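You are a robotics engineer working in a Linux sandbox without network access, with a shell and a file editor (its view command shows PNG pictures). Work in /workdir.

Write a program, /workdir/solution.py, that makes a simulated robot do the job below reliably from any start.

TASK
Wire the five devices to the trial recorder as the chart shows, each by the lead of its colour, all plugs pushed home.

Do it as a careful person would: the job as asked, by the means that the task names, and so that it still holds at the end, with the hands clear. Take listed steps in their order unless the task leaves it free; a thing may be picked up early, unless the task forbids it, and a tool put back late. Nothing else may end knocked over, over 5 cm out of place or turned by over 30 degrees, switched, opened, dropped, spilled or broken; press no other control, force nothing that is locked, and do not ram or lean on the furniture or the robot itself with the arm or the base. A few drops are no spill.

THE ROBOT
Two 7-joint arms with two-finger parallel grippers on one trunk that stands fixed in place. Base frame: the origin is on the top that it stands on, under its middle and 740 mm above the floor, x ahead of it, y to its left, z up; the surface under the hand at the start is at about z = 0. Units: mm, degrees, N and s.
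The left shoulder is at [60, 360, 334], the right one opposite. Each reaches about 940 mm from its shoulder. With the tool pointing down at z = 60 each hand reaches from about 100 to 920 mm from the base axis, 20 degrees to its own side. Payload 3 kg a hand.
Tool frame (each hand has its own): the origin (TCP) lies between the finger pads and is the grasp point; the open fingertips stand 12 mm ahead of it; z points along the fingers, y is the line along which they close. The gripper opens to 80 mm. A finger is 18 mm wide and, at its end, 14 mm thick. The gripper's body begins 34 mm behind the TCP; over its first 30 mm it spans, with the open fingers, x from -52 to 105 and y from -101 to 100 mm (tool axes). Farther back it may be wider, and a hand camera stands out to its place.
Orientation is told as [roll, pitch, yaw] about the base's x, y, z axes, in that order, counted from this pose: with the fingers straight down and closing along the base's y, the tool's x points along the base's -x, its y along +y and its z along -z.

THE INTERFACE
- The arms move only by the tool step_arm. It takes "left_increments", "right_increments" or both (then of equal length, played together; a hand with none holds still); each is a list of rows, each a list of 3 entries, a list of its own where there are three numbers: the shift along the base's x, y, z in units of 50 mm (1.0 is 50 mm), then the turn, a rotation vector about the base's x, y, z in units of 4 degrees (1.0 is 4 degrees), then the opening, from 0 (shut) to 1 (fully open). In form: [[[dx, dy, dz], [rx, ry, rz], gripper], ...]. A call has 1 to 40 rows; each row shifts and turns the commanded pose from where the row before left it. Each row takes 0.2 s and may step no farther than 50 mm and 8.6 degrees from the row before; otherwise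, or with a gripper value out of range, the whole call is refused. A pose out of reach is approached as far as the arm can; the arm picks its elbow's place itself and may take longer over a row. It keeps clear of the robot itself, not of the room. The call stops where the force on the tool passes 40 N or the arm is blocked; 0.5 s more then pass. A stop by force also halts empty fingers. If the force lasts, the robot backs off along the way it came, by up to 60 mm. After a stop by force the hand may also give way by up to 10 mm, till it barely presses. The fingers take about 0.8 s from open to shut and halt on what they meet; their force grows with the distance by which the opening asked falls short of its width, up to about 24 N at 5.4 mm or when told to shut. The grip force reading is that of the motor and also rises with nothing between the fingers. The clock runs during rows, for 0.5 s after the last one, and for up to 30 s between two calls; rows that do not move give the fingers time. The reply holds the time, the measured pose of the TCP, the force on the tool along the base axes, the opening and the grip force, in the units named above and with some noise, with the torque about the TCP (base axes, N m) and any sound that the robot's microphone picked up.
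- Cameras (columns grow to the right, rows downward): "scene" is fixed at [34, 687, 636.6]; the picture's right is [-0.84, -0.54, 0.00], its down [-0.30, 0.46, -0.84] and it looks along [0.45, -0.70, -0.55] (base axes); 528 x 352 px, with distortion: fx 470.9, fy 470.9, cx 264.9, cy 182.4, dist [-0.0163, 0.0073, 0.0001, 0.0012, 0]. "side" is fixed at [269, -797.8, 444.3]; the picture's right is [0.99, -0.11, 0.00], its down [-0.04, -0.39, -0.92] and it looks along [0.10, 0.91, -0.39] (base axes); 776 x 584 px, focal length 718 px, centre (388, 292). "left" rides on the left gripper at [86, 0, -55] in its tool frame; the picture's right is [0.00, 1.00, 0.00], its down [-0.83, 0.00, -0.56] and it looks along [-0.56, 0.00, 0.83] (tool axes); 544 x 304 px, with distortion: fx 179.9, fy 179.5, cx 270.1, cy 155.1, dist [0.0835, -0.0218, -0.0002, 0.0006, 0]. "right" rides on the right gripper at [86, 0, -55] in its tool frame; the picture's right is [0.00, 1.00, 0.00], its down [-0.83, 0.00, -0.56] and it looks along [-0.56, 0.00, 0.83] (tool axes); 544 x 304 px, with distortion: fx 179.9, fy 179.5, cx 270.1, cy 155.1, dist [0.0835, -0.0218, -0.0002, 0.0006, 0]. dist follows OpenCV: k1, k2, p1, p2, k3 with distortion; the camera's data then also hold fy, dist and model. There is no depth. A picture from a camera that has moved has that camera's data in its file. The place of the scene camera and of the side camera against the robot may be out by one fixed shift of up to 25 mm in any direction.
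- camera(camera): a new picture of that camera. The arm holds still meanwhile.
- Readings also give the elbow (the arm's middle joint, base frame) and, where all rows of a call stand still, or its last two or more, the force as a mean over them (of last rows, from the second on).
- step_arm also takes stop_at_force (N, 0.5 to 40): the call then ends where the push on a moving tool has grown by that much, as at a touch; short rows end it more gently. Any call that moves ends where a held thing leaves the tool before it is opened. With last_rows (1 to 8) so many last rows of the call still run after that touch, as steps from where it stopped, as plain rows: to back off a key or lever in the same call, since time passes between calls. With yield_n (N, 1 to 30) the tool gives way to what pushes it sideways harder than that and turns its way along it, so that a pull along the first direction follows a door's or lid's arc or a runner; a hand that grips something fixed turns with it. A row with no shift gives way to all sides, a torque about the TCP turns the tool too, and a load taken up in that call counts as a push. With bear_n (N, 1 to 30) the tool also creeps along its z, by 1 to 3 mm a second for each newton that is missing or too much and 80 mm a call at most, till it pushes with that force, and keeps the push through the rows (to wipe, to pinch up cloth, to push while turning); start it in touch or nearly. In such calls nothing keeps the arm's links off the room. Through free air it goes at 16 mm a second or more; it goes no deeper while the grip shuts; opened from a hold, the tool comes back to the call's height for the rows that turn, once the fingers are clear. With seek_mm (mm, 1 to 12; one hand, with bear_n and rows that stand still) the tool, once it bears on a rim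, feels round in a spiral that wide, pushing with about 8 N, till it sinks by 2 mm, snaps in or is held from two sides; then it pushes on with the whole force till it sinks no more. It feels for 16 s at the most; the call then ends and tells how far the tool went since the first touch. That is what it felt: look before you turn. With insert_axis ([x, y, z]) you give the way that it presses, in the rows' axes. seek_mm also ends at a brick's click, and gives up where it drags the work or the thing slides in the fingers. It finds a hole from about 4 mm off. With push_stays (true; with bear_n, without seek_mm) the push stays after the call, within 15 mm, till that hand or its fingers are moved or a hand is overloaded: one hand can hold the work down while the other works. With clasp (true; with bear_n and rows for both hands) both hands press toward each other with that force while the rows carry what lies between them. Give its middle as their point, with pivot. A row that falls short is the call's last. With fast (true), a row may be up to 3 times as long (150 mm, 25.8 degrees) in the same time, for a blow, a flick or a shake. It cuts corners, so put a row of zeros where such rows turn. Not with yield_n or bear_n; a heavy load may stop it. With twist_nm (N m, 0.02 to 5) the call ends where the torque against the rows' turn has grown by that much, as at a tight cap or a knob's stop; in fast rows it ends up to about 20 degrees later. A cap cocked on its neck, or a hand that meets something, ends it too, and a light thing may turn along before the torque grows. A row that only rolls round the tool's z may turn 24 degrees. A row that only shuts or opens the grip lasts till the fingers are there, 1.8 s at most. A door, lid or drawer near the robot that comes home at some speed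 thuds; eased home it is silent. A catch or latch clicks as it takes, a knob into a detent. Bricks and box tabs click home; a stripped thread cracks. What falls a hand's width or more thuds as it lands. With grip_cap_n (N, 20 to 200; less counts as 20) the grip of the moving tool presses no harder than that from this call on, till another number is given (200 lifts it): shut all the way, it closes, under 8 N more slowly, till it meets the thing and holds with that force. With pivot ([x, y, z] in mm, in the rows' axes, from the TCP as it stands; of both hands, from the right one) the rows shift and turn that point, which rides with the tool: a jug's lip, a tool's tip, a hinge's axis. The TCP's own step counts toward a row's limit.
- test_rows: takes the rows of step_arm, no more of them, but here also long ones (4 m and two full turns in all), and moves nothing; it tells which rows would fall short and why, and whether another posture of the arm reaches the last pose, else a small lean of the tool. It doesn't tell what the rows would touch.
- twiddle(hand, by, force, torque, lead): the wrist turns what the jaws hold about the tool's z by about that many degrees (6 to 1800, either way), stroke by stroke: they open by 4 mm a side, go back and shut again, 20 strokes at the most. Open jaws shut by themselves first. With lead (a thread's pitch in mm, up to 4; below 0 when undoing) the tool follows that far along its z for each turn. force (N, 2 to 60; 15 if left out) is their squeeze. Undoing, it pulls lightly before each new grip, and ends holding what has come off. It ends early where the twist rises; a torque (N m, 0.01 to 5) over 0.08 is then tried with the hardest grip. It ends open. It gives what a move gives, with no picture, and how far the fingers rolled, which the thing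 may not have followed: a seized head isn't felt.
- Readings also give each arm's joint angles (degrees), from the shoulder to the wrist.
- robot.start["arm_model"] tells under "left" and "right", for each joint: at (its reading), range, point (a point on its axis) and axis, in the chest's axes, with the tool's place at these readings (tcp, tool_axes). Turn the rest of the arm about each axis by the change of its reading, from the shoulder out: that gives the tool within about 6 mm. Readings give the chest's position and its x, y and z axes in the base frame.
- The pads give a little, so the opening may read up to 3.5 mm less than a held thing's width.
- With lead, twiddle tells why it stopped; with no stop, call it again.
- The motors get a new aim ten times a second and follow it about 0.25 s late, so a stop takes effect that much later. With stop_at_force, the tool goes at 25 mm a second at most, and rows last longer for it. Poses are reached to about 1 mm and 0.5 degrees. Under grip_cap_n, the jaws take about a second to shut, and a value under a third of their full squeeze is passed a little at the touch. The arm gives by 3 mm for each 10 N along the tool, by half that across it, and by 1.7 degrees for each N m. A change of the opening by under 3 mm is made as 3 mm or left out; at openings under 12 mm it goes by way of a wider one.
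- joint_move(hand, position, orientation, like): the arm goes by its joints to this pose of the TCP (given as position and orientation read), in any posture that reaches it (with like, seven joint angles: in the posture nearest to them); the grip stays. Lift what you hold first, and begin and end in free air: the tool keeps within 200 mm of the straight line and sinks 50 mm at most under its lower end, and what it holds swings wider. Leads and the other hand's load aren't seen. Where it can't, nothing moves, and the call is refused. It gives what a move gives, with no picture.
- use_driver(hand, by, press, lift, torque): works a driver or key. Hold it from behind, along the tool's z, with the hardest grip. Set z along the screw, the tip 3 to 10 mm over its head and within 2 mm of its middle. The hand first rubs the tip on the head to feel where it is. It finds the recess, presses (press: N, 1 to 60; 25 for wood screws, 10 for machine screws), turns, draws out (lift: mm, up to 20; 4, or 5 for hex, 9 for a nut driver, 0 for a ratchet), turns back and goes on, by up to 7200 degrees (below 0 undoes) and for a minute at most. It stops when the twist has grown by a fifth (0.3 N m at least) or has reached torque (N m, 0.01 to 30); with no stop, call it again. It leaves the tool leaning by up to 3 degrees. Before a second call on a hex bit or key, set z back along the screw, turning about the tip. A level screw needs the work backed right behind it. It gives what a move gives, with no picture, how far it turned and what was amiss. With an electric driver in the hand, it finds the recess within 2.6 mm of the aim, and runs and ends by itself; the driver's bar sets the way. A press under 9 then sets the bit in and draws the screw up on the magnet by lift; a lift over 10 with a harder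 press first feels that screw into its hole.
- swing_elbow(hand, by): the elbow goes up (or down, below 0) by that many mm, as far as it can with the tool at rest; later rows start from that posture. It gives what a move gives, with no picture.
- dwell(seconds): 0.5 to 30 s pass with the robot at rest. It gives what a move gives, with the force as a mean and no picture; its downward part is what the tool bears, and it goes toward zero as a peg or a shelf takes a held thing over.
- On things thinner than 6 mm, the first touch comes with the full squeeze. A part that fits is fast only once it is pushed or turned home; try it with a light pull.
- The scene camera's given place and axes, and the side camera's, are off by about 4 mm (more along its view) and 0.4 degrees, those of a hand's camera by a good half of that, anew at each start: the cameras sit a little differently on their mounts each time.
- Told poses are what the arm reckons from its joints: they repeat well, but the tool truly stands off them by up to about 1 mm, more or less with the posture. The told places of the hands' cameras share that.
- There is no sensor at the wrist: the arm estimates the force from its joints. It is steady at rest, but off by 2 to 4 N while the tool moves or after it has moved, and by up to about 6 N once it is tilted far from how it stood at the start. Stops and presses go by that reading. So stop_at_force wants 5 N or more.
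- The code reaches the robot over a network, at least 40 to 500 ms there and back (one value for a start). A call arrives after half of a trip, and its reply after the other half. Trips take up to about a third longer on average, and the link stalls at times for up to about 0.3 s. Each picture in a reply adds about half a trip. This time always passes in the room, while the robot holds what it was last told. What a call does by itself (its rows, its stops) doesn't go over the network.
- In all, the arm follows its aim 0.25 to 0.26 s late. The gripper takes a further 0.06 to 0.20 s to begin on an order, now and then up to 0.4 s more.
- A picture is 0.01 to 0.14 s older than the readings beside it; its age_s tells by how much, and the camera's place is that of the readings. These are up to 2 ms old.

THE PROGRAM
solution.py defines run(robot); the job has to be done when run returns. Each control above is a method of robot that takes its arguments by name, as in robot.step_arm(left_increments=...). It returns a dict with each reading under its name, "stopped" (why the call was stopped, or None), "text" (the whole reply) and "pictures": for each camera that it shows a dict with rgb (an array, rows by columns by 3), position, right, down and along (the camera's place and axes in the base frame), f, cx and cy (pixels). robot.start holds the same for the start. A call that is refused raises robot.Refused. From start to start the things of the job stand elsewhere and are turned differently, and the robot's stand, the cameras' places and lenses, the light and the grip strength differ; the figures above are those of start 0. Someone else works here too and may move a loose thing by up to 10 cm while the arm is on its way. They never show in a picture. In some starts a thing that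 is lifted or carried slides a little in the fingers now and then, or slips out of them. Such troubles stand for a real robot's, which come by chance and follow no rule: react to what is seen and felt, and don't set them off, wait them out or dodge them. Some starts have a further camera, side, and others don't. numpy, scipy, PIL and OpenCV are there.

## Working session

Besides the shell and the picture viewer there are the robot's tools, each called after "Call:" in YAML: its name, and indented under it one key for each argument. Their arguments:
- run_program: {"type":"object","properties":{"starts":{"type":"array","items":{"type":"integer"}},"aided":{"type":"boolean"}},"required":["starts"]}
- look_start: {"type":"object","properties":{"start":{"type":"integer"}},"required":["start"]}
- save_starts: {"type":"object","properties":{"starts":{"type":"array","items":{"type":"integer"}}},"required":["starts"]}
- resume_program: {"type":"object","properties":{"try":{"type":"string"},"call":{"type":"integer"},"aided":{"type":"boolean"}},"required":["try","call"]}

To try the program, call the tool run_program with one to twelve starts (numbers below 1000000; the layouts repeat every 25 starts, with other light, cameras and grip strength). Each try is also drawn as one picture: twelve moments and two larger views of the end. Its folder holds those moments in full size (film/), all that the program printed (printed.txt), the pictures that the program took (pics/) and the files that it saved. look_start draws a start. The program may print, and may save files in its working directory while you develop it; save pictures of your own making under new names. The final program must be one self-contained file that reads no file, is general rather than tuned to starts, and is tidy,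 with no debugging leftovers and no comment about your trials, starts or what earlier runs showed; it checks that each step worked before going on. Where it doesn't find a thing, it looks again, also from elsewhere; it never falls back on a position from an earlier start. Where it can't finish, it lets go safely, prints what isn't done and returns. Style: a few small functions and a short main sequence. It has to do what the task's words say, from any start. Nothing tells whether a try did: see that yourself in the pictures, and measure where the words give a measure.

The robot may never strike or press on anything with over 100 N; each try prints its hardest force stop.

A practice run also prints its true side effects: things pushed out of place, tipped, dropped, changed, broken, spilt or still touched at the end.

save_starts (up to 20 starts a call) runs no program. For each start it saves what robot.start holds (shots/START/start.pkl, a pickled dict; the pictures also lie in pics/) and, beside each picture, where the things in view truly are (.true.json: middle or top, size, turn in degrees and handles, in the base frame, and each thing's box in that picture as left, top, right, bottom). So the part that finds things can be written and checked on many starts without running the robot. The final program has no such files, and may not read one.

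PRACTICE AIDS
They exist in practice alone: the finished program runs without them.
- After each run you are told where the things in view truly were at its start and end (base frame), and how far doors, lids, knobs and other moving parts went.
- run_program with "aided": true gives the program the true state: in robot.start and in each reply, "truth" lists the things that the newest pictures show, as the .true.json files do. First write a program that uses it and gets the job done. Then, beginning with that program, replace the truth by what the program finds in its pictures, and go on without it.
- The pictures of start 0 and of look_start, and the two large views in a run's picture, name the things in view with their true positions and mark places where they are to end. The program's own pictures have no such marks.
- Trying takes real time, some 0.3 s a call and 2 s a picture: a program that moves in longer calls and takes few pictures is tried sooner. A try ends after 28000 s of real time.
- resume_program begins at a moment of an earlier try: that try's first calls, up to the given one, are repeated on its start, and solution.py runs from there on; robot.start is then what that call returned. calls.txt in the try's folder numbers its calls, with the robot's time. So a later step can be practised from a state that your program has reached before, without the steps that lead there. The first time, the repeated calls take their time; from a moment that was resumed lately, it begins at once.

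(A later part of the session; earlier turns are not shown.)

```bash
cd /workdir && cat p2.py
```

```text
# ---------------------------------------------------------------- moving

class Hand:
    """One arm with its gripper and its camera."""

    def __init__(self, robot, side):
        self.robot, self.side, self.sign = robot, side, 1 if side == "left" else -1
        self.reply, self.opening, self.camera, self.heard = robot.start, 80.0, CAMERA_AT, ""

    def read(self, name):
        return np.array(self.reply[f"{self.side}_{name}"], float)

    @property
    def at(self):
        return self.read("position")

    @property
    def pose(self):
        return Pose(self.at, Rotation.from_euler("xyz", self.read("orientation"), degrees=True).as_matrix() @ DOWN)

    def play(self, steps, **options):
        """Runs these (shift, turn) steps and tells whether nothing stopped them."""
        rows = [[(shift / 50).tolist(), (turn / 4).tolist(), self.opening / 80] for shift, turn in steps]
        for first in range(0, len(rows), 40):
            self.reply = self.robot.step_arm(**{f"{self.side}_increments": rows[first:first + 40]}, **options)
            self.heard += self.reply.get("heard", "")
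            if self.reply["stopped"]:
                return False
        return True

    def go(self, *poses, step=45, **options):
        steps = []
        for start, end in zip((self.pose, *poses), poses):
            shift, turn = end.at - start.at, Rotation.from_matrix(end.axes @ start.axes.T).as_rotvec(degrees=True)
            count = int(max(np.linalg.norm(shift) / step, np.linalg.norm(turn) / 8)) + 1
            steps += [(shift / count, turn / count)] * count + [STILL]
        return self.play(steps + [STILL], **options)

    def shift(self, by, **options):
        return self.play([(np.array(by, float), np.zeros(3)), STILL, STILL], **options)

    def set_opening(self, opening):
        self.opening = float(opening)
        self.play([STILL] * 3)

    def place(self, picture, pose):
        return View(picture, pose.at + pose.axes @ self.camera, CAMERA_AXES @ pose.axes.T)

    def shoot(self):
        return self.robot.camera(camera=self.side)["pictures"][self.side], self.pose

    def look(self):
        return self.place(*self.shoot())

    def unfold(self, pose):
        """Goes to a pose in free air by the joints, in the posture most like the arm's first one."""
        angles = Rotation.from_matrix(pose.axes @ DOWN).as_euler("xyz", degrees=True)
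        try:
            self.reply = self.robot.joint_move(hand=self.side, position=pose.at.tolist(), orientation=angles.tolist(),
                                               like=self.robot.start[f"{self.side}_joint angles"])
        except self.robot.Refused:
            return
        self.play([STILL] * 2)

    def rise(self, x, y, z=280, lean=-20):
        """Goes to a place over the hand's own side of the table."""
        pose = Pose(np.array([x, self.sign * y, z], float), attitude(0, lean))
        self.go(pose)
        if z > 250 and abs(self.read("joint angles")[[2, 4]]).max() > 55:
            self.unfold(pose)

    def strain(self, pose):
        """A cost for poses too near the shoulder, too far from it, or with the wrist turned too far."""
        arm = pose.at - 207 * pose.axes[:, 2] - [60, 360 * self.sign, 334]
        cost = 7 * np.maximum(0, 295 - np.hypot(arm[..., 0], arm[..., 1])) + 0.05 * abs(arm[..., 1])
        cost += 20 * np.maximum(0, np.linalg.norm(arm, axis=-1) - 750)
        return cost + 8 * np.maximum(0, abs(pose.yaw - bearing(arm.T).T) - 110)


def hand_points(opening):
    """Points all over the gripper, in the tool's axes."""
    side = opening / 2
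    finger = np.r_[sheet([-9, 0, 9], [side, side + 14], [12, 0, -12]).reshape(-1, 3),
                   sheet([-9, 9], side + 30, [-14, -22]).reshape(-1, 3)]
    return np.r_[finger, finger * [1, -1, 1], GRIPPER_BODY]


GRIPPER_BODY = np.concatenate([sheet(*axes).reshape(-1, 3) for axes in (
    ([-25, 25], np.linspace(-102, 102, 11), [-34, -64, -94]), ([-52, -38], [-20, 0, 20], [-34, -52, -70, -88, -104]),
    ([70, 105], [-25, 25], [-50, -80]), ([-45, 45], [-45, 0, 45], [-130, -180]))])


def clearance(points, boxes):
    """The least distance of these points from boxes given by middle, axes and half size."""
    middles, axes, halves = boxes
    inside = np.einsum("bij,pbj->pbi", axes, points[:, None] - middles)
    return (abs(inside) - halves).max(2).min()


# ---------------------------------------------------------------- the state of the job

def sockets_for(colour):
    return [socket for socket in SOCKETS if CHART[socket.label] == colour]


def on_table(chart, points):
    """The values of a map of the table under these points."""
    cells = (points[..., :2] - TABLE[0, 0, :2]) / 2
    return map_coordinates(chart, np.moveaxis(cells, -1, 0), order=1)


def cells(points):
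    """The places of these points in a map of the table, as OpenCV draws them."""
    return ((points[:, 1::-1] - TABLE[0, 0, 1::-1]) / 2).round().astype(np.int32)


def course(row, colour):
    """A map of the distance from the line on which a lead will lie once both of its plugs are in."""
    a, b = (socket.along for socket in sockets_for(colour))
    half = abs(a - b) / 2
    depth = 60 + np.sqrt(155 ** 2 - (half - 28) ** 2)
    line = np.array([[0, half], [-60, half], [-depth, 28], [-depth, -28], [-60, -half], [0, -half]])
    chart = cv2.polylines(np.ones(TABLE.shape[:2], np.uint8), [cells(line + row[:2] + [0, (a + b) / 2])], False, 0)
    return 2 * cv2.distanceTransform(chart, cv2.DIST_L2, 5)


class Bench:
    """The row of sockets, which of them hold a plug, and the plugs that still lie loose."""

    def __init__(self, row):
        self.row, self.filled, self.loose, self.views, self.cords = row, [], [], [], {}
        self.courses = {colour: course(row, colour) for colour in KIND}
        self.order = ()     # the order in which the remaining leads are meant to be done
        self.home = {}      # for each plug that snapped in: how far out it looked just after
        self.tried = []     # the grasps that have not led to a plug in a socket

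    def mouth(self, socket):
        return self.row + [0, socket.along, SOCKET_HEIGHT]

    def seat(self, socket):
        return self.mouth(socket) - [BODY / 2, 0, 0]

    def free(self, colour):
        return [socket for socket in sockets_for(colour) if socket not in self.filled]

    def others(self, plug):
        return [other for other in self.loose if other.colour != plug.colour or np.linalg.norm(other.at - plug.at) > 12]

    def obstacles(self, plug):
        boxes = [(box.mean(0) + self.row, np.eye(3), np.ptp(box, axis=0) / 2) for box in FITTINGS]
        boxes += [(self.mouth(s) - [22, 0, 0], np.eye(3), [22, 10, 8]) for s in self.filled]
        boxes += [(other.at, turned(other.yaw), np.array([BODY, *KIND[other.colour][:2]]) / 2) for other in self.others(plug)]
        return [np.array(part) for part in zip(*boxes)]

    def visible(self, view):
        """The pixels in which a loose plug could show."""
        hidden = view.cover([corners(*box) for box in FITTINGS[:4] + self.row])
        for socket in self.filled:
            hidden |= view.cover(solids(CHART[socket.label], self.seat(socket), 0)[:2], 2)
        hidden[FINGER_ROW:] = True
        return ~hidden

    def standing_out(self, view, socket):
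        """How far the socket's plug stands out of it, or None if there is no plug in it."""
        colour, seat = CHART[socket.label], self.seat(socket)
        outs = np.arange(-5, KIND[colour].tip + 14, 0.5)
        draw = comparison(view, True, colour, seat - [KIND[colour].tip / 2, 0, 0])
        fits = [agreement(*draw(seat - [out, 0, 0], 0)) for out in outs]
        out = outs[np.argmax(fits)]
        return out if max(fits) > 0.55 and out < KIND[colour].tip + 3 else None

    def check_sockets(self, views):
        """Notes which sockets hold a plug, and strikes off the plugs that are no longer home."""
        outs = {s: self.standing_out(min(views, key=lambda v: np.linalg.norm(v.at - self.seat(s))), s) for s in SOCKETS}
        self.filled = [socket for socket in SOCKETS if outs[socket] is not None]
        first = {s: outs[s] if out is None else out for s, out in self.home.items() if s in self.filled}
        self.home = {s: out for s, out in first.items() if outs[s] <= min(out + 1.5, 4.5)}

    def find_loose(self, views):
        self.loose = []
        for colour in KIND:
            seen = [plug for view in views if self.free(colour) for plug in find_plugs(view, self.visible(view), colour)]
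            apart = []
            for plug in sorted(seen, key=lambda p: np.linalg.norm(p.view.at - p.at) / 500 - p.fit):
                if all(np.linalg.norm(plug.at - p.at) > (12 if plug.view is p.view else 17) for p in apart):
                    apart.append(plug)
            self.loose += apart[:len(self.free(colour))]
        self.views = views
        self.map_cords(views)

    def map_cords(self, views):
        """For each lead, a map of where its cord lies or hangs, as far as all these views agree."""
        heights = np.arange(3, 34, 6)
        votes = {colour: np.full((len(heights), *TABLE.shape[:2]), np.nan, np.float32) for colour in KIND}
        for view in views:
            visible, close = self.visible(view), view.at[2] < 200
            grow = 5 if close else 2
            plugs = view.cover([solid for plug in self.loose for solid in solids(*plug[:3])], grow)
            places = [view.project(TABLE + height * UP).astype(np.float32) for height in heights]
            for colour, mask in view.masks.items():
                seen = 2 * cv2.medianBlur(mask, 5) - 0.7 if close else mask * (2.5 if colour == "black" else 6) - 0.3
                seen = cv2.dilate(seen.clip(0, 1), np.ones((3, 3) if close else (2, 2)))
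                own = view.cover([solid for plug in self.loose if plug.colour == colour for solid in solids(*plug[:3])], grow)
                seen[~visible | own | plugs & (colour == "black")] = np.nan
                beneath = np.where(plugs & (seen < 0.5), np.nan, seen)
                for layer, uv, height in zip(votes[colour], places, heights):
                    vote = cv2.remap(beneath if height < 6 else seen, uv, None, cv2.INTER_NEAREST, borderValue=np.nan)
                    np.fmin(layer, vote, out=layer)
        self.cords = {colour: np.nan_to_num(layers[:1 if len(self.free(colour)) == 2 else None]).max(0)
                      for colour, layers in votes.items()}

    def clutter(self, plug):
        """A map of what there is on the table besides this plug and the cord that is seen to lead to it."""
        traced = np.array([plug.at] + [at for at, _, _ in trace_cord(plug)])
        own = cv2.polylines(self.cords[plug.colour].copy(), [cells(traced)], False, 0, 10)
        chart = np.max([own] + [cord for colour, cord in self.cords.items() if colour != plug.colour], 0)
        seated = [(CHART[socket.label], self.seat(socket), 0) for socket in self.filled]
        for other in self.others(plug) + seated:
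            for solid in solids(*other[:3]):
                cv2.fillConvexPoly(chart, cv2.convexHull(cells(solid)), 1)
        return chart

    def shuts_in(self, socket, plug):
        """Whether a plug in this socket would keep the fingers from this loose one."""
        return plug.at[0] > self.row[0] - 80 and abs(plug.at[1] - self.mouth(socket)[1]) < 38


# ---------------------------------------------------------------- choosing a grasp

def pinch(between, yaw, lean):
    """The pose whose fingers close on this point with their tips just off the table."""
    height = 12 * np.cos(np.radians(lean)) + 9 * np.sin(np.radians(lean)) + min(1.5, between[2] / 4)
    axes = attitude(yaw, lean)
    return Pose(between + axes[:, 2] * (height - between[2]) / axes[2, 2], axes)


def lane(bench, pose, height=75):
    """The pose raised and drawn back to where the hand can move along the row and turn."""
    x = bench.row[0] - 66 - min(70, abs(pose.yaw))
    return Pose(np.array([min(pose.at[0], x), pose.at[1], height]), pose.axes)


def handles(plug, cord):
    """Where a plug can be held: the point, the heading and width there, the distance from the
    body's front, and the hand's turns against that heading and its leans that will do."""
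    for hold in (11, 16, 21, 26):
        skews = (0, -12, 12, -28, 28, 180) if hold == 16 else (0, -12, 12)
        yield plug.at - (hold - BODY / 2) * heading(plug.yaw), plug.yaw, KIND[plug.colour].width, hold, skews, (10, 16, 22, 27)
    for at, yaw, hold in cord:
        yield at, yaw, CORD, hold, (0, -25, 25, -50, 50, 180), (6,)


def crossings(chart, plug, cord):
    """The distances from the body's front at which something else crosses a plug or its cord."""
    kind, found = KIND[plug.colour], []
    straight = [(plug.at - (d - BODY / 2) * heading(plug.yaw), plug.yaw, d) for d in np.arange(-kind.tip - 2, 50, 3)]
    for at, yaw, distance in straight + [(at + d * heading(yaw), yaw, hold - d) for at, yaw, hold in cord for d in (3, 0, -3)]:
        half = kind.width / 2 if 0 <= distance <= BODY else CORD
        patch = on_table(chart, at + sheet(np.arange(-4, 5), [-half - 5, -half / 2, 0, half / 2, half + 5], 0) @ turned(yaw))
        if max(patch[4, 1:4].max(), patch[:, [0, 4]].max(0).min()) > 0.5:
            found.append(distance)
    return np.array(found, float)


def way_out(chart, plug, crossed, between, along, width, hold):
    """The shift that draws a plug, held here, out from under what crosses it, and a cost for what might catch."""
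    last = crossed[crossed < hold].max(initial=-np.inf)
    back = np.clip(last + KIND[plug.colour].tip + 10, 70 * (hold > SHORT_HOLD), 130)
    swept = sheet(-np.linspace(12, 12 + back, 40), np.linspace(-1, 1, 9) * (width / 2 + 12), 0) @ turned(along) + between
    cost = 1500 * any(abs(crossed - hold) < 11) + 300 * (last > BODY + 3) + 0.5 * back
    return -back * heading(along), cost + 700 * (back > 0) * on_table(chart, swept).max()


def crowding(chart, pose, width, opening):
    """A cost for cords under the fingers, and a higher one for a cord that crosses between them."""
    def strips(along, across):
        return on_table(chart, np.array([sheet(along, side * across, 10) for side in (1, -1)]) @ pose.axes.T + pose.at)

    under = strips(np.linspace(-11, 11, 9), np.linspace(width / 2, opening / 2 + 14, 12)).mean()
    crossing = strips(np.linspace(-13, 13, 14), width / 2 + np.array([3, 5, 7])).max((1, 2)).min()
    return 300 * np.tanh(under / 0.15) + 500 * crossing


def grasps(bench, plug, hands):
    """All ways to take this plug that keep the hand clear of everything rigid, each with a cost."""
    boxes, chart, cord = bench.obstacles(plug), bench.clutter(plug), trace_cord(plug)
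    crossed = crossings(chart, plug, cord)
    maybe_two = sum(other.colour == plug.colour for other in bench.loose) < len(bench.free(plug.colour))
    failed = [old for old in bench.tried if np.linalg.norm(old.plug.at - plug.at) < 12]
    for between, along, width, hold, skews, leans in handles(plug, cord):
        back, risk = way_out(chart, plug, crossed, between, along, width, hold)
        for skew, lean, spare in product(skews, leans, (6, 13)):
            yaw, slant = wrap(along + skew), abs(np.sin(np.radians(skew)))
            pose, opening = pinch(between, yaw, lean), max(13, width + spare + 34 * slant)
            points = hand_points(opening) @ pose.axes.T + pose.at
            above = points + 20 * UP
            room = clearance(np.r_[points, above, above + (lane(bench, pose).at - pose.at - 20 * UP) / 2], boxes)
            if room < 2 or abs(yaw) > 100 or (pose.at + back)[0] > max(pose.at[0], bench.row[0] - 90):
                continue
            cost = risk + crowding(chart, pose, width, opening) * (2 if width == CORD else 1)
            cost += 250 * slant + 12 * max(0, 7 - room) + 2 * lean + 2 * abs(hold - 16) - 3 * spare
            cost += max(0, abs(yaw) - 45) + 200 * (skew == 180) + 400 * (maybe_two and width != CORD)
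            cost += sum(200 * (old.width == width) + 100 * (abs(old.hold - hold) < 12) for old in failed)
            for hand in hands:
                strain = max(hand.strain(pose), hand.strain(pose.moved(back)) / 2)
                yield Grasp(cost + strain, hand, plug, pose, skew, lean, hold, width, opening, back, None, False)


def seated_pose(bench, grasp, socket):
    """Where the hand stands when the plug that it took is home in this socket."""
    rise = grasp.pose.at[2] - grasp.plug.at[2]
    back = grasp.hold + rise * np.tan(np.radians(grasp.lean))
    return Pose(bench.mouth(socket) + [-back, 0, rise], attitude(0, grasp.lean))


def cheapest(options):
    return min(options, default=None, key=lambda option: option.cost)


def best_grasp(bench, ways, socket):
    """The best of these ways for a plug that is meant for this socket or, without one, is only in the way."""
    moves = sum(old.plug.colour == way.plug.colour and not old.direct for old in bench.tried for way in ways[:1])
    options = [way._replace(cost=way.cost + 500 + 100 * moves, socket=socket) for way in ways]
    for way in ways:
        if socket and way.skew != 180 and way.width != CORD and way.lean >= socket.lean and way.hold >= socket.hold:
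            cost = way.cost + way.hand.strain(lane(bench, seated_pose(bench, way, socket)))
            options.append(way._replace(cost=cost, socket=socket, direct=True))
    return cheapest(options)


# ---------------------------------------------------------------- choosing the next plug

def along_plug(colour, at, yaw):
    """Points along a lying plug, from behind its sleeve to the middle of its tip."""
    return at[..., None, :] + np.linspace(-34, (BODY + KIND[colour].tip) / 2, 8)[:, None] * heading(yaw)


def burial(bench, colour, plug):
    """How surely the finished lead of this colour would cover or shut in a loose plug of another (0 to 1)."""
    distance = on_table(bench.courses[colour], along_plug(*plug[:3])).min()
    return max(np.clip((32 - distance) / 16, 0, 1), any(bench.shuts_in(socket, plug) for socket in bench.free(colour)))


def lead_orders(bench):
    """For each lead, the cost of the best order that starts with it, and that order."""
    colours, best = [colour for colour in KIND if bench.free(colour)], {}
    harm = {(a, b): sum(burial(bench, a, plug) for plug in bench.loose if plug.colour == b) for a, b in permutations(colours, 2)}
    for order in permutations(colours):
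        cost = 300 * sum(harm[pair] for pair in combinations(order, 2)) + 1500 * len(bench.free(order[0]))
        cost += 100 * sum(old.plug.colour == order[0] for old in bench.tried)
        best[order[0]] = min(best.get(order[0], (np.inf,)), (cost, order))
    return best


def end_cost(bench, plug, socket):
    """A cost for dragging the lead's other plug along, or for crossing over it."""
    for other in bench.others(plug):
        if other.colour == plug.colour:
            side, goal = np.sign(plug.at[1] - other.at[1]), bench.mouth(socket)[1]
            crossed = socket != max(sockets_for(plug.colour), key=lambda s: side * s.along)
            over = np.clip(45 - side * (goal - other.at[1]), 0, 100)
            return 900 * crossed + 5 * over + 0.6 * abs(goal - plug.at[1]) + 400 * bench.shuts_in(socket, other)
    return 0


def in_the_way(bench, grasp, plug):
    if plug.colour == grasp.plug.colour:
        return plug is not grasp.plug and bench.shuts_in(grasp.socket, plug)
    return burial(bench, grasp.plug.colour, plug) > 0.5


def choose(bench, hands):
    """The next grasp: on the plug whose turn it is, or first on one that its lead would bury."""
    orders, options = lead_orders(bench), []
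    ways = [list(grasps(bench, plug, hands)) for plug in bench.loose]
    for plug, found in zip(bench.loose, ways):
        for socket in bench.free(plug.colour) if found else ():
            grasp = best_grasp(bench, found, socket)
            options.append(grasp._replace(cost=grasp.cost + orders[plug.colour][0] + end_cost(bench, plug, socket)))
    if not options:
        return None
    grasp = cheapest(options)
    bench.order = orders[grasp.plug.colour][1]
    rescues = [best_grasp(bench, found, None) for plug, found in zip(bench.loose, ways)
               if found and grasp.direct and in_the_way(bench, grasp, plug)]
    return cheapest([rescue for rescue in rescues if rescue.cost < 1300]) or grasp


def free_spot(bench, hands, grasp):
    """A bare place near the plug that no earlier lead will cover, from which a hand can bring it to its socket."""
    plug, spots, clutter = grasp.plug, TABLE[::2, ::2], bench.clutter(grasp.plug)
    socket = grasp.socket or min(bench.free(plug.colour), key=lambda s: abs(bench.mouth(s)[1] - plug.at[1]))
    start, leaning = plug.at + grasp.back, attitude(0, max(10, socket.lean))
    lying, path = along_plug(plug.colour, spots, 0), np.linspace(start, spots, 40, axis=2)
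    cost = np.linalg.norm(spots - start, axis=2) + 0.2 * abs(spots[..., 1] - bench.mouth(socket)[1])
    cost += 8 * np.maximum(0, spots[..., 0] - bench.row[0] + 88)
    cost += 2500 * on_table(cv2.GaussianBlur(clutter, (0, 0), 8), lying[:, :, 2:]).max(2)
    cost += 300 * on_table(cv2.dilate(clutter, np.ones((3, 3))), path[:, :, 4:]).max(2)
    cost += np.min([hand.strain(Pose(spots, leaning)) + hand.strain(Pose(bench.seat(socket), leaning)) for hand in hands], 0)
    for weight, colour in zip((25, 6, 6, 6), bench.order[:bench.order.index(plug.colour)]):
        cost += weight * np.clip(36 - on_table(bench.courses[colour], lying).min(2), 0, 20)
    for other in bench.others(plug):
        if other.colour == plug.colour:
            cost += 200 * ((spots[..., 1] > other.at[1]) != (plug.at[1] > other.at[1]))
    return spots[np.unravel_index(cost.argmin(), cost.shape)]
```

```bash
cd /workdir && cat p3.py; cat dev.py; cat mk.sh mkres.sh
```

```text
# ---------------------------------------------------------------- handling one plug

def hover(bench, grasp):
    """Brings the hand over the grasp, with the plug in sight of its camera."""
    hand, ahead = grasp.hand, heading(grasp.pose.yaw)
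    at = grasp.pose.at + max(0, (grasp.plug.at - grasp.pose.at) @ ahead - 35) * ahead
    pose = lane(bench, Pose(at, attitude(grasp.pose.yaw, max(10, grasp.lean))))
    hand.opening = grasp.opening
    hand.go(Pose(pose.at + 70 * UP, attitude(grasp.pose.yaw)), pose)
    if np.linalg.norm(hand.at - pose.at) > 4 and not hand.reply["stopped"]:
        hand.unfold(pose)


def aim(bench, grasp):
    """Corrects the grasp from a close look; None if the plug isn't there any more."""
    hand, plug = grasp.hand, grasp.plug
    for _ in range(3):
        hover(bench, grasp)
        if grasp.hold > 110:
            return grasp
        view = hand.look()
        seen = fit_plug(view, bench.visible(view), plug.colour, grasp.plug.at)
        if seen.fit < 0.7 or np.linalg.norm(seen.at - plug.at) > 12:
            return grasp if grasp.width == CORD else None
        bench.loose = bench.others(plug) + [seen]
        bench.map_cords(bench.views + [view])
        hovered, grasp = grasp, best_grasp(bench, list(grasps(bench, seen, [hand])), grasp.socket)
        if grasp is None or abs(wrap(seen.yaw - hovered.plug.yaw)) < 20:
            return grasp
    return None


def tip_over(grasp, side):
    """Rolls a plug that stands on its narrow side between the fingers flat, with one fingertip on its top."""
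    hand, kind = grasp.hand, KIND[grasp.plug.colour]
    hand.set_opening(kind.height + 12)
    start, across = hand.pose, side * heading(grasp.pose.yaw + 90)
    above = start.moved((kind.width + 4) * UP)
    arc = [start.moved(((kind.width - 1) * np.array([np.sin(a), np.cos(a)]) - [6, 2]) @ [across, UP])
           for a in np.radians([-15, 5, 25, 45, 60])]
    hand.go(above, above.moved(-11 * across), step=10)
    hand.go(*arc, arc[-1].moved(15 * across + 15 * UP), step=4, stop_at_force=25)


def take(bench, grasp):
    """Takes the plug and lifts it, or only drags it clear by its cord.  Gives the grasp as it came
    out, or None with the hand empty."""
    hand, pose, kind = grasp.hand, grasp.pose, KIND[grasp.plug.colour]
    hand.opening = grasp.opening
    hand.go(lane(bench, pose), pose.moved(20 * UP), step=25)
    hand.go(pose, step=8, stop_at_force=14)
    if np.linalg.norm(hand.at - pose.at) < 4:
        hand.set_opening(0)
        width, held = hand.read("grip_width"), grasp._replace(pose=Pose(hand.at, pose.axes))
        out = held.pose.moved(5 * UP + grasp.back)
        holds = max(1.2, grasp.width - 2.8) < width < (5.6 if grasp.width == CORD else kind.width - 0.5 * kind.round)
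        if holds and grasp.hold > SHORT_HOLD:
            hand.go(out, step=20, stop_at_force=7)
        elif holds:
            if hand.go(out, lane(bench, out, 90 if grasp.direct else 45), step=20, **GENTLY):
                return held
            hand.go(Pose(np.r_[(hand.at + pose.at)[:2] / 2, pose.at[2] + 3], pose.axes), step=10, **GENTLY)
        elif grasp.width != CORD and abs(width - kind.height + 0.7) < 1.2 and not kind.round:
            tip_over(grasp, (-1) ** sum(old.plug.colour == grasp.plug.colour for old in bench.tried))
    let_go(bench, hand, grasp.opening)
    return None


def let_go(bench, hand, opening):
    """Opens the fingers and rises; if they catch on a cord, follows its pull to slacken it and tries again."""
    hand.set_opening(opening)
    low = hand.pose.moved([-6, 0, 22])
    for _ in range(3):
        if hand.go(low, lane(bench, low, 130), step=25, stop_at_force=8):
            return
        pull = hand.read("ft_force") + [3, 0, 0]
        low = lane(bench, Pose(hand.at + 50 * heading(bearing(pull)), attitude(0, 25)), 60)


def lay(bench, grasp, spot):
    """Lays the plug down on this spot, turned toward the row as far as the wrist allows."""
    hand, flip = grasp.hand, 180 * (grasp.skew == 180)
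    yaw = -80 * np.sign(grasp.plug.yaw) if flip else 0
    between = spot - (grasp.hold - BODY / 2) * heading(yaw + flip) + min(grasp.width / 2, grasp.plug.at[2]) * UP
    pose = pinch(between, yaw, grasp.lean)
    if not hand.go(lane(bench, pose, max(hand.at[2], 45)), step=20, **GENTLY):
        pose = lane(bench, Pose(0.8 * hand.at + 0.2 * grasp.pose.at, hand.pose.axes), pose.at[2])
    hand.go(pose.moved(2 * UP), step=10, **GENTLY)
    let_go(bench, hand, grasp.width + 10)


def push(hand, limit, most=28):
    """Pushes toward the row in small steps, giving way sideways; True once the plug snaps."""
    while "snap" not in hand.reply.get("heard", ""):
        force = hand.read("ft_force")
        if force[0] < -most or hand.at[0] > limit or not hand.shift([2.5, *(0.2 * force[1:])]):
            return "snap" in hand.reply.get("heard", "")
    return True


def plug_in(bench, grasp):
    """Carries the plug to its socket, feels it in and pushes; False if it is still in the hand."""
    hand, socket, kind = grasp.hand, grasp.socket, KIND[grasp.plug.colour]
    seated = seated_pose(bench, grasp, socket)
    ready = seated.moved([-kind.tip - 6, 0, 0])
    if not hand.go(lane(bench, ready, 90), lane(bench, ready, ready.at[2]), step=20, **GENTLY):
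        return False
    hand.go(ready, step=20)
    for reach in (5, 8):
        hand.go(ready)
        if hand.read("grip_width") < kind.width - 4 or np.linalg.norm(hand.at - ready.at) > 4:
            break
        hand.play([STILL] * 2, bear_n=14, seek_mm=reach, insert_axis=[1, 0, 0])
        engaged = hand.at[0] > seated.at[0] - kind.tip / 2 - 2 and np.linalg.norm((hand.at - seated.at)[1:]) < 4.5
        snapped = push(hand, seated.at[0] + 7, 28 if engaged else 20)
        hand.shift([0.3 * min(hand.read("ft_force")[0], 0), 0, 0])
        if snapped:
            bench.home[socket] = None
        if engaged or snapped:
            let_go(bench, hand, kind.width + 12)
            return True
        hand.shift([ready.at[0] - hand.at[0], 0, 0])
    hand.go(ready.moved([-4, 0, 0]), lane(bench, ready), step=15)
    return False


def press_home(bench, hands, socket):
    """Pushes a plug that sits in its socket from behind, the fingers on either side of its sleeve."""
    stop = Pose(bench.mouth(socket) + [-44, 0, 6], attitude(0, 22))
    hand = min(hands, key=lambda h: h.strain(stop))
    behind = stop.moved([-KIND[CHART[socket.label]].tip / 2 - 6, 0, 0])
    make_way(hands, hand)
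    hand.opening = 24
    hand.go(lane(bench, behind, 150), lane(bench, behind), step=25)
    if hand.go(behind, step=10, **GENTLY):
        hand.set_opening(10)
        hand.go(stop, step=5, stop_at_force=6)
        if push(hand, stop.at[0] + 4) or abs(hand.at[0] - stop.at[0]) < 2:
            bench.home[socket] = None
        hand.go(behind, step=10)
    let_go(bench, hand, 24)


def handle(bench, hands, grasp):
    """Plugs the chosen plug in, or else lays it where it can be taken better."""
    make_way(hands, grasp.hand)
    aimed = aim(bench, grasp)
    bench.tried.append(aimed or grasp)
    held = aimed and take(bench, aimed)
    if held and held.direct and plug_in(bench, held):
        bench.tried = [old for old in bench.tried if old.plug.colour != held.plug.colour]
    elif held:
        lay(bench, held, free_spot(bench, hands, held))


# ---------------------------------------------------------------- the main sequence

def make_way(hands, busy):
    for hand in hands:
        if hand is not busy:
            hand.rise(410, 440, 300)


def look_for_row(hands):
    """Calibrates the cameras on pictures taken along the row, and finds the row in them."""
    shots = {hand: [] for hand in hands}
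    for x, z in ((430, 125), (400, 140), (370, 125)):
        for hand in hands:
            make_way(hands, hand)
            hand.rise(x - 30, 330)
            shots[hand].append(hand.shoot())
            for y in (330, 190, 50):
                hand.rise(x, y, z, 5)
                shots[hand].append(hand.shoot())
            hand.camera = CAMERA_AT + camera_offset([shot[0] for shot in shots[hand]])
        row = find_row([hand.place(*shot) for hand in hands for shot in shots[hand][-3:]])
        if row is not None:
            return row
    return None


def look_over(hands, outlook):
    for hand in sorted(hands, key=lambda h: h.at[2]):
        hand.opening = 80.0
        hand.rise(*outlook)
    return [hand.look() for hand in hands]


def survey(bench, hands):
    """Finds all ten plugs, from further places if need be, and checks that the seated ones are still home."""
    views, seated = look_over(hands, OUTLOOKS[0]), len(bench.home)
    bench.check_sockets(views)
    if any("pop" in hand.heard for hand in hands) and len(bench.home) == seated:
        bench.home.clear()
    for hand in hands:
        hand.heard = ""
    bench.find_loose(views)
    for outlook in OUTLOOKS[1:]:
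        if len(bench.filled) + len(bench.loose) < len(SOCKETS):
            bench.find_loose(bench.views + look_over(hands, outlook))


def run(robot):
    hands = [Hand(robot, "left"), Hand(robot, "right")]
    row = look_for_row(hands)
    if row is None:
        print("Not done: the sockets were not found, so nothing is wired.")
        return
    bench = Bench(row)
    survey(bench, hands)
    for _ in range(45):
        unsure = [socket for socket in bench.filled if socket not in bench.home]
        if unsure:
            press_home(bench, hands, unsure[0])
        elif bench.loose and (grasp := choose(bench, hands)):
            handle(bench, hands, grasp)
        else:
            break
        survey(bench, hands)
    for socket in SOCKETS:
        if socket not in bench.home:
            print(f"Not done: the {CHART[socket.label]} plug is not home in the {socket.unit}'s {socket.label} socket.")


# ---- development hooks
import pickle as _pk, time as _time
_LOG = open("dev.txt", "w"); _EV = []; _N = [0]
def _say(*a): print(*a, file=_LOG, flush=True)
def _f(v): return "(" + ",".join("%.1f" % x for x in v) + ")"
_B = []
def _crowd(g): return crowding(_B[0].clutter(g.plug), g.pose, g.width, g.opening)
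def _g(g):
    if g is None: return "None"
    return "%s %s %s yaw%.0f fit%.2f skew%d lean%d hold%d op%.0f c%d cost%.0f -> %s" % (g.hand.side, g.plug.colour, _f(g.plug.at[:2]), g.plug.yaw, g.plug.fit, g.skew, g.lean, g.hold, g.opening, _crowd(g), g.cost, ("" if g.direct else "~") + (g.socket.unit[:3] + g.socket.label if g.socket else "aside"))
def _wrap(name, after):
    f = globals()[name]
    def w(*a, **k):
        r = f(*a, **k); after(r, *a); return r
    globals()[name] = w
_play = Hand.play
def _p(self, steps, **o):
    ok = _play(self, steps, **o); r = self.reply; _N[0] += 1
    if not ok or "heard" in r or len(steps) == 3 and steps[0][0].any():
        _say("   .t%.0f" % r["t"], _f(self.at), "F", _f(self.read("ft_force")), "w", self.read("grip_width"), r.get("heard", ""), (r["stopped"] or "")[:70])
    return ok
Hand.play = _p
_shoot = Hand.shoot
def _s(self):
    r = _shoot(self); _EV.append(("shot", self.side, (r[0], *r[1]), self.camera)); return r
Hand.shoot = _s
def _sv(r, b, *a):
    _B[:] = [b]
    _say("SURVEY pic%d t%.0f" % (len(_EV) - len(b.views), a[0][0].reply["t"]), "home", len(b.home), "filled", len(b.filled), " ".join("%s(%.0f,%.0f,%.0f)" % (p.colour[:3], *p.at[:2], p.yaw) for p in b.loose))
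    _say("  out", *sorted(o for o in _OUT if "None" not in o)); _OUT.clear()
    if len(b.views) > 2: _say(" * views%d found%d" % (len(b.views), len(b.loose) + len(b.filled)))
    _ST.append((len(_EV) - len(b.views), b.row, [SOCKETS.index(s) for s in b.filled], [SOCKETS.index(s) for s in b.home]))
_ST = []
_wrap("survey", _sv)
_wrap("look_for_row", lambda r, h: _say("ROW", r, [_f(CAMERA_AXES @ (x.camera - CAMERA_AT)) for x in h]))
_wrap("aim", lambda r, b, g: (_say(" plan", _g(g)), _say(" aim pic%d" % (len(_EV) - 1), _g(r)), r and r.back.any() and _say(" * back%d" % np.linalg.norm(r.back))))
_wrap("take", lambda r, b, g: _say(" take", r and r.direct, g.hand.read("grip_width")))
_wrap("plug_in", lambda r, b, g: _say(" plug_in", r, "seated at", _f(seated_pose(b, g, g.socket).at), "HOME" if g.socket in b.home else "NOT HOME"))
_wrap("lay", lambda r, b, g, s: _say(" LAY", _f(s)))
_wrap("press_home", lambda r, b, h, s: _say(" PRESS", s.unit, s.label, s in b.home))
_wrap("tip_over", lambda r, g, s: _say(" * TIP%d" % s))
_IH = []
_un = Hand.unfold
def _u(self, p):
    p.at[2] < 250 and _say(" * unfold%d" % p.at[2]); _un(self, p)
Hand.unfold = _u
_st = Bench.standing_out
def _sto(self, v, s):
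    r = _st(self, v, s); _OUT.append("%s%s:%s" % (s.unit[0], s.label[:3], r)); return r
Bench.standing_out = _sto
_OUT = []
_so = Hand.set_opening
def _o(self, o):
    _so(self, o)
    if o == 0: _say("   grip", _f(self.at), "w", self.read("grip_width"), "F", _f(self.read("ft_force")))
Hand.set_opening = _o
_run = run
def run(robot):
    t = _time.time()
    try: _run(robot)
    finally:
        _pk.dump((_EV, _ST, _IH), open("dev.pkl", "wb")); print("cycles", len(_ST), "calls", _N[0], "real %.0f" % (_time.time() - t))
#!/bin/bash
cd /workdir; cat p1.py p2.py p3.py > prog.py
if [ "$1" = final ]; then cp prog.py solution.py; else cat prog.py dev.py > solution.py; fi
python -c "import prog"
#!/bin/bash
# mkres.sh RUN CYCLES [extra.py]
cd /workdir; ./mk.sh; cat res.py >> solution.py; echo "CYC = $2" >> solution.py
python - $1 >> solution.py <<'PY'
import sys; from dv import shots
EV,ST=shots(sys.argv[1])[:2]; C={e[1]:e[3].tolist() for e in EV}
print("def look_for_row(hands):\n    for h in hands: h.camera = np.array(%r[h.side])\n    return np.array(%r)"%(C,ST[0][1].tolist()))
PY
[ -n "$3" ] && cat $3 >> solution.py; true
```

```bash
cd /workdir; cat sm.py rp.py t7.py dv.py top.py ed.py res.py; ls runs | tail -15; nproc
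```

```text
import sys,re,glob
def summary(d,skip_ok=True):
    out=[];cur=None
    for l in open(d+'/dev.txt'):
        l=l.rstrip()
        if l.startswith('ROW'): continue
        if l.startswith('SURVEY'):
            m=l.split(); cur=['p%s h%s/%s'%(m[1][3:],m[4],m[6])]; out.append(cur); continue
        if cur is None: continue
        if l.startswith(' plan'): plan=l.split()
        elif l.startswith(' aim'):
            m=l.split()
            if m[2]=='None': cur.append('AIMFAIL '+' '.join([plan[1][0],plan[2][:3],re.sub(r'\.\d','',plan[3]),plan[4],plan[8]]))
            else: cur.append(' '.join([m[2][0],m[3][:3],re.sub(r'\.\d','',m[4]),m[5].replace('yaw','y'),m[7].replace('skew','s'),m[8].replace('lean','l'),m[9].replace('hold','h'),m[11],m[-1]]))
        elif l.startswith('   grip'): cur.append('w'+l.split()[3])
        elif l.startswith(' take'):
            if l.split()[1]=='None': cur.append('NOTAKE')
        elif l.startswith(' plug_in'): cur.append('ok' if l.endswith(') HOME') else 'NOSNAP' if 'True' in l else 'NOTIN')
        elif l.startswith(' LAY'): cur.append('lay'+re.sub(r'\.\d|,0.0','',l.split()[1]))
        elif l.startswith(' PRESS'): cur.append(l.strip())
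        elif l.startswith(' *'): cur.append(l.strip()[2:])
        elif l.startswith('   .t'):
            if 'pop' in l: cur.append('POP')
            if 'thud' in l: cur.append('THUD')
            if 'stopped' in l and 'sank' not in l: cur.append('!'+l.split('): ')[-1][4:9].replace(' ','_')+re.sub(r'\.\d','',l.split()[1]))
    return out
if __name__=='__main__':
  for a in sys.argv[1:]:
    for d in sorted(glob.glob('runs/'+a),key=lambda d:int(re.findall(r'\d+',d)[-1])):
        print('==',d); n=0; line=''
        for c in summary(d):
            w=c[1].split() if len(c)>1 else []
            plain=len(w)==9 and all(re.match(r'w\d|ok$|lay',x) for x in c[2:]) and len(c)==4 and int(w[6][1:])<30
            if plain: line+=' '+(w[-1] if c[-1]=='ok' else '%s:%s%s>%s%s'%(c[0].split()[0],w[1],w[2],c[-1][3:],'' if 'aside' in w[-1] else '~'))+('*' if int(w[-2][1:])>150 else ''); continue
            if line: print('  ok:'+line); line=''
            print(' '.join(c))
        if line: print('  ok:'+line)
# replay a survey offline:  python rp.py 012_start0 pic
from prog import *
import prog,sys,time
from dv import shots
from mont import mont
class R: start={}
hands=[Hand(R,'left'),Hand(R,'right')]
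def view(e): 
    pic,at,axes=e[2]; return View(pic,at+axes@e[3],CAMERA_AXES@axes.T)
def state(run,k):
    EV,ST=shots(run)[:2]; st=[s for s in ST if s[0]<=k][-1]
    b=Bench(st[1]); b.home={SOCKETS[i]:None for i in st[3]}
    V=[view(e) for e in EV[st[0]:st[0]+2]]; b.check_sockets(V); b.find_loose(V); return b,V,EV
def g_(g): return g and "%s %s (%.0f,%.0f) yaw%.0f skew%d lean%d hold%d op%.0f cost%.0f -> %s" % (g.hand.side, g.plug.colour, *g.plug.at[:2], g.plug.yaw, g.skew, g.lean, g.hold, g.opening, g.cost, ("" if g.direct else "~")+(g.socket.unit[:3] + g.socket.label if g.socket else 'aside')+' back%d'%np.linalg.norm(g.back))
def one(b,p):
    w=list(grasps(b,p,hands)); return cheapest([best_grasp(b,w,s) for s in b.free(p.colour)]) if w else None
def draw(v,b,gs,plugs,spots=(),S=3):
    im=cv2.resize(v.rgb[:,:,::-1],None,fx=S,fy=S,interpolation=cv2.INTER_CUBIC)
    P=lambda p:((v.project(p)+.5)*S).astype(np.int32)
    for p in plugs:
        for s in solids(*p[:3])[:2]: cv2.polylines(im,[cv2.convexHull(P(s))],True,(0,255,255),1)
        for at,y,_ in trace_cord(p): cv2.circle(im,tuple(map(int,P(at))),2,(255,255,255),-1)
    for g in gs:
        if g:
            for sg in (1,-1):
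                q=np.array([[-9,g.opening/2*sg,12],[9,g.opening/2*sg,12],[9,(g.opening/2+14)*sg,12],[-9,(g.opening/2+14)*sg,12]])@g.pose.axes.T+g.pose.at
                cv2.polylines(im,[P(q)],True,(255,0,255),2)
    for s in spots: cv2.drawMarker(im,tuple(map(int,P(s))),(0,0,0),0,14,2)
    return im[:235*S,92*S:452*S][::-1,::-1]
def cmap(b,y):
    im=np.full((*TABLE.shape[:2],3),255.)
    for c,col in dict(green=(0,200,0),blue=(255,0,0),orange=(0,160,255),red=(0,0,255),black=(0,0,0)).items():
        m=b.cords[c][...,None]; im=im*(1-m)+m*np.array(col)
    j=int(np.clip((y+560)/2,135,425)); return cv2.resize(im[10:186,j-135:j+135][::-1,::-1].astype(np.uint8),None,fx=4,fy=4,interpolation=0)
if __name__=='__main__':
    ims=[]
    for a in sys.argv[1:]:
        run,k=a.split(':'); k=int(k); b,V,EV=state(run,k); t=time.time()
        if EV[k][2][1][2]<200:
            v=view(EV[k]); c=EV[k][2][1]; p=min(b.loose,key=lambda p:np.linalg.norm((p.at-c)[:2])); p=fit_plug(v,b.visible(v),p.colour,p.at); b.loose=b.others(p)+[p]; b.map_cords(V+[v]); g=one(b,p)
            print(a,p.fit,g_(g)); ims.append(draw(v,b,[g],[p])); ims.append(cmap(b,p.at[1])); continue
        gs=[one(b,p) for p in b.loose]; print('  CHOICE',g_(choose(b,hands)),b.order)
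        print(a,'%.1fs'%(time.time()-t),'home',{s.unit[0]+s.label:o for s,o in b.home.items()})
        for g in gs: print('   ',g_(g))
        v=view(EV[k]); ims.append(draw(v,b,gs,b.loose,[free_spot(b,hands,g) for g in [choose(b,hands)] if g and not g.direct])); ims.append(cmap(b,v.at[1]))
    mont(ims,'v/a.png',4 if len(ims)>6 else 2,0.45 if len(ims)>6 else 0.7)
# first choices + evacuations on stored first surveys
from rp import *
import glob
for a in sys.argv[1:]:
    run,k=a.split(':'); b,V,EV=state(run,int(k)); t=time.time(); g=choose(b,hands); t=time.time()-t
    print(a,'%.1fs'%t,g_(g),[c[:3] for c in b.order], free_spot(b,hands,g)[:2] if g and not g.direct and g.width!=CORD else '')
import sys,pickle,glob,cv2,numpy as np
from mont import mont
def run_dir(k): return sorted(glob.glob('runs/'+k+'*' if '_' not in k else 'runs/'+k))[-1]
def shots(k): return pickle.load(open(run_dir(k)+'/dev.pkl','rb'))
if __name__=='__main__':
    EV,ST=shots(sys.argv[1])[:2]; sel=eval(sys.argv[2]); sc=float(sys.argv[3]) if len(sys.argv)>3 else 1.5; cols=int(sys.argv[4]) if len(sys.argv)>4 else 3
    mont([EV[i][2][0]['rgb'][:235,92:452][::-1,::-1,::-1] for i in sel],'v/a.png',cols,sc,list(sel))
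# orthographic top views of surveys: python top.py 013_start3:last 013_start9:40 ...
from prog import *
import sys
from dv import shots
def view(e):
    pic,at,axes=e[2]; return View(pic,at+axes@e[3],CAMERA_AXES@axes.T)
def top(EV,k,row,S=1.0,x0=160,half=430):
    G=sheet(np.arange(row[0]+10,x0,-1/S),np.arange(row[1]+half+20,row[1]-half+20,-1/S),8)
    V=[view(e) for e in EV[k:k+2]]; V.sort(key=lambda v:-v.at[1])
    a,b=[v.sample(v.rgb,G) for v in V]; m=(G[...,1]>(V[0].at[1]+V[1].at[1])/2)[...,None]
    a=a*(170/np.median(a.reshape(-1,3),0)); b=b*(170/np.median(b.reshape(-1,3),0))
    return np.ascontiguousarray(np.where(m,a,b).clip(0,255).astype(np.uint8)[...,::-1])
if __name__=='__main__':
    ims=[]; args=sys.argv[1:]; cols=2; S=.9
    if args[0].isdigit(): cols=int(args.pop(0)); S={1:1.4,2:.9,3:.62,4:.5}[cols]
    for a in args:
        run,ks=a.split(':'); EV,ST=shots(run)[:2]
        sel=[s for s in ST] if ks=='all' else [ST[-1] if k=='last' else [s for s in ST if s[0]<=int(k)][-1] for k in ks.split(',')]
        for st in sel:
            im=top(EV,st[0],st[1],S,st[1][0]-340); cv2.putText(im,'%s:%d'%(run.split('start')[-1],st[0]),(4,im.shape[0]-6),0,.55,(0,0,255),2); ims.append(im)
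    h=min(i.shape[0] for i in ims); w=min(i.shape[1] for i in ims); ims=[cv2.copyMakeBorder(i[:h,:w],1,1,1,1,0) for i in ims]
    while len(ims)%cols: ims.append(0*ims[0])
    cv2.imwrite('v/a.png',np.vstack([np.hstack(ims[i:i+cols]) for i in range(0,len(ims),cols)]))
def sub(f,a,b):
    s=open(f).read(); assert s.count(a)==1,(f,a,s.count(a)); open(f,'w').write(s.replace(a,b))
def between(f,a,b,new):
    s=open(f).read(); i=s.index(a); j=s.index(b,i) if b else len(s); open(f,'w').write(s[:i]+new+s[j:])


# ---- resume hooks
_cs = Bench.check_sockets
def _c(self, views):
    _cs(self, views)
    if not _ST: self.home = {s: None for s in self.filled}; _cs(self, views)
Bench.check_sockets = _c
_ch = choose
def choose(b, h):
    return _ch(b, h) if len(_ST) <= CYC else None
017_start7
018_start13
019_start13
020_start0
020_start11
020_start12
020_start13
020_start14
020_start15
020_start16
020_start17
020_start18
020_start2
020_start4
020_start6
2
```

View /workdir/start0/pics/000_scene.png

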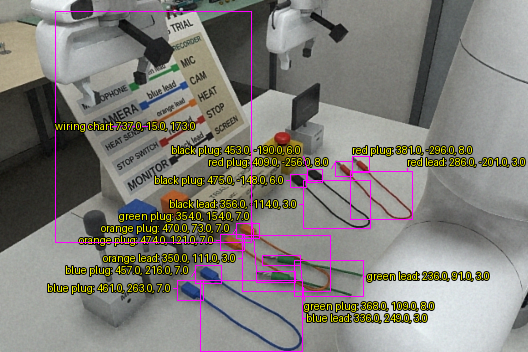

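```bash
cd /workdir && grep -n -A22 "^def comparison" old17/p1.py; python sm.py '020_start*' | grep -n "AIMFAIL\|^==" | cut -c1-200
```

```text
242:def comparison(view, visible, colour, near):
243-    """A function that draws a plug about here and gives it with the picture's own pixels."""
244-    window = view.cover([near + corners([-38, -38, -7], [38, 38, 7])]) & visible
245-    window &= sum(mask for other, mask in view.masks.items() if other not in (colour, "black")) < 0.5
246-    if window.sum() > 5000:
247-        window[::2] = window[:, ::2] = False
248-    pixels, seen = np.argwhere(window)[:, ::-1], view.masks[colour][window]
249-
250-    def draw(at, yaw):
251-        hulls = [ConvexHull(view.project(solid)).equations for solid in solids(colour, at, yaw)[:3]]
252-        outside = np.min([(edges[:, :2] @ pixels.T + edges[:, 2:]).max(0) for edges in hulls], 0)
253-        return expit(-outside / 0.6), seen
254-
255-    return draw
256-
257-
258-def agreement(drawn, seen):
259-    return (drawn * np.minimum(drawn, seen)).sum() / ((drawn ** 2).sum() + 5)
260-
261-
262-def fit_plug(view, visible, colour, near):
263-    """The lying plug whose outline best explains the coloured patch near this place."""
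264-    draw, height = comparison(view, visible, colour, near), KIND[colour].height / 2
1:== runs/020_start0
18:== runs/020_start2
23:== runs/020_start4
37:== runs/020_start6
54:== runs/020_start11
62:p49 h8/8 AIMFAIL l blu (478,310) yaw25 hold16
63:p52 h8/8 AIMFAIL l blu (478,310) yaw25 hold16
72:== runs/020_start12
81:== runs/020_start13
83:p20 h3/3 AIMFAIL r ora (475,-146) yaw-45 hold16
84:p23 h3/3 AIMFAIL r ora (474,-146) yaw-45 hold16
92:== runs/020_start14
99:p39 h5/5 AIMFAIL l ora (469,-44) yaw-29 hold26
100:p42 h5/5 AIMFAIL l ora (469,-44) yaw-29 hold26
110:== runs/020_start15
112:p11 h1/1 AIMFAIL l gre (476,99) yaw-3 hold26
113:p14 h1/1 AIMFAIL l gre (476,99) yaw-2 hold26
114:p17 h1/1 AIMFAIL l gre (476,99) yaw-2 hold26
115:p20 h1/1 AIMFAIL l gre (475,98) yaw-3 hold26
116:p23 h1/1 AIMFAIL l gre (476,99) yaw-3 hold26
128:== runs/020_start16
132:p17 h1/1 AIMFAIL r ora (482,-21) yaw-5 hold16
133:p20 h1/1 AIMFAIL r ora (481,-20) yaw-5 hold16
142:== runs/020_start17
145:== runs/020_start18
149:p17 h1/1 AIMFAIL r bla (476,-224) yaw-12 hold16
150:p20 h1/1 AIMFAIL r bla (476,-224) yaw-12 hold16
154:p37 h2/2 AIMFAIL l ora (469,60) yaw-26 hold26
155:p40 h2/2 AIMFAIL l ora (468,60) yaw-26 hold26
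157:p49 h2/2 AIMFAIL l blu (482,313) yaw26 hold21
```

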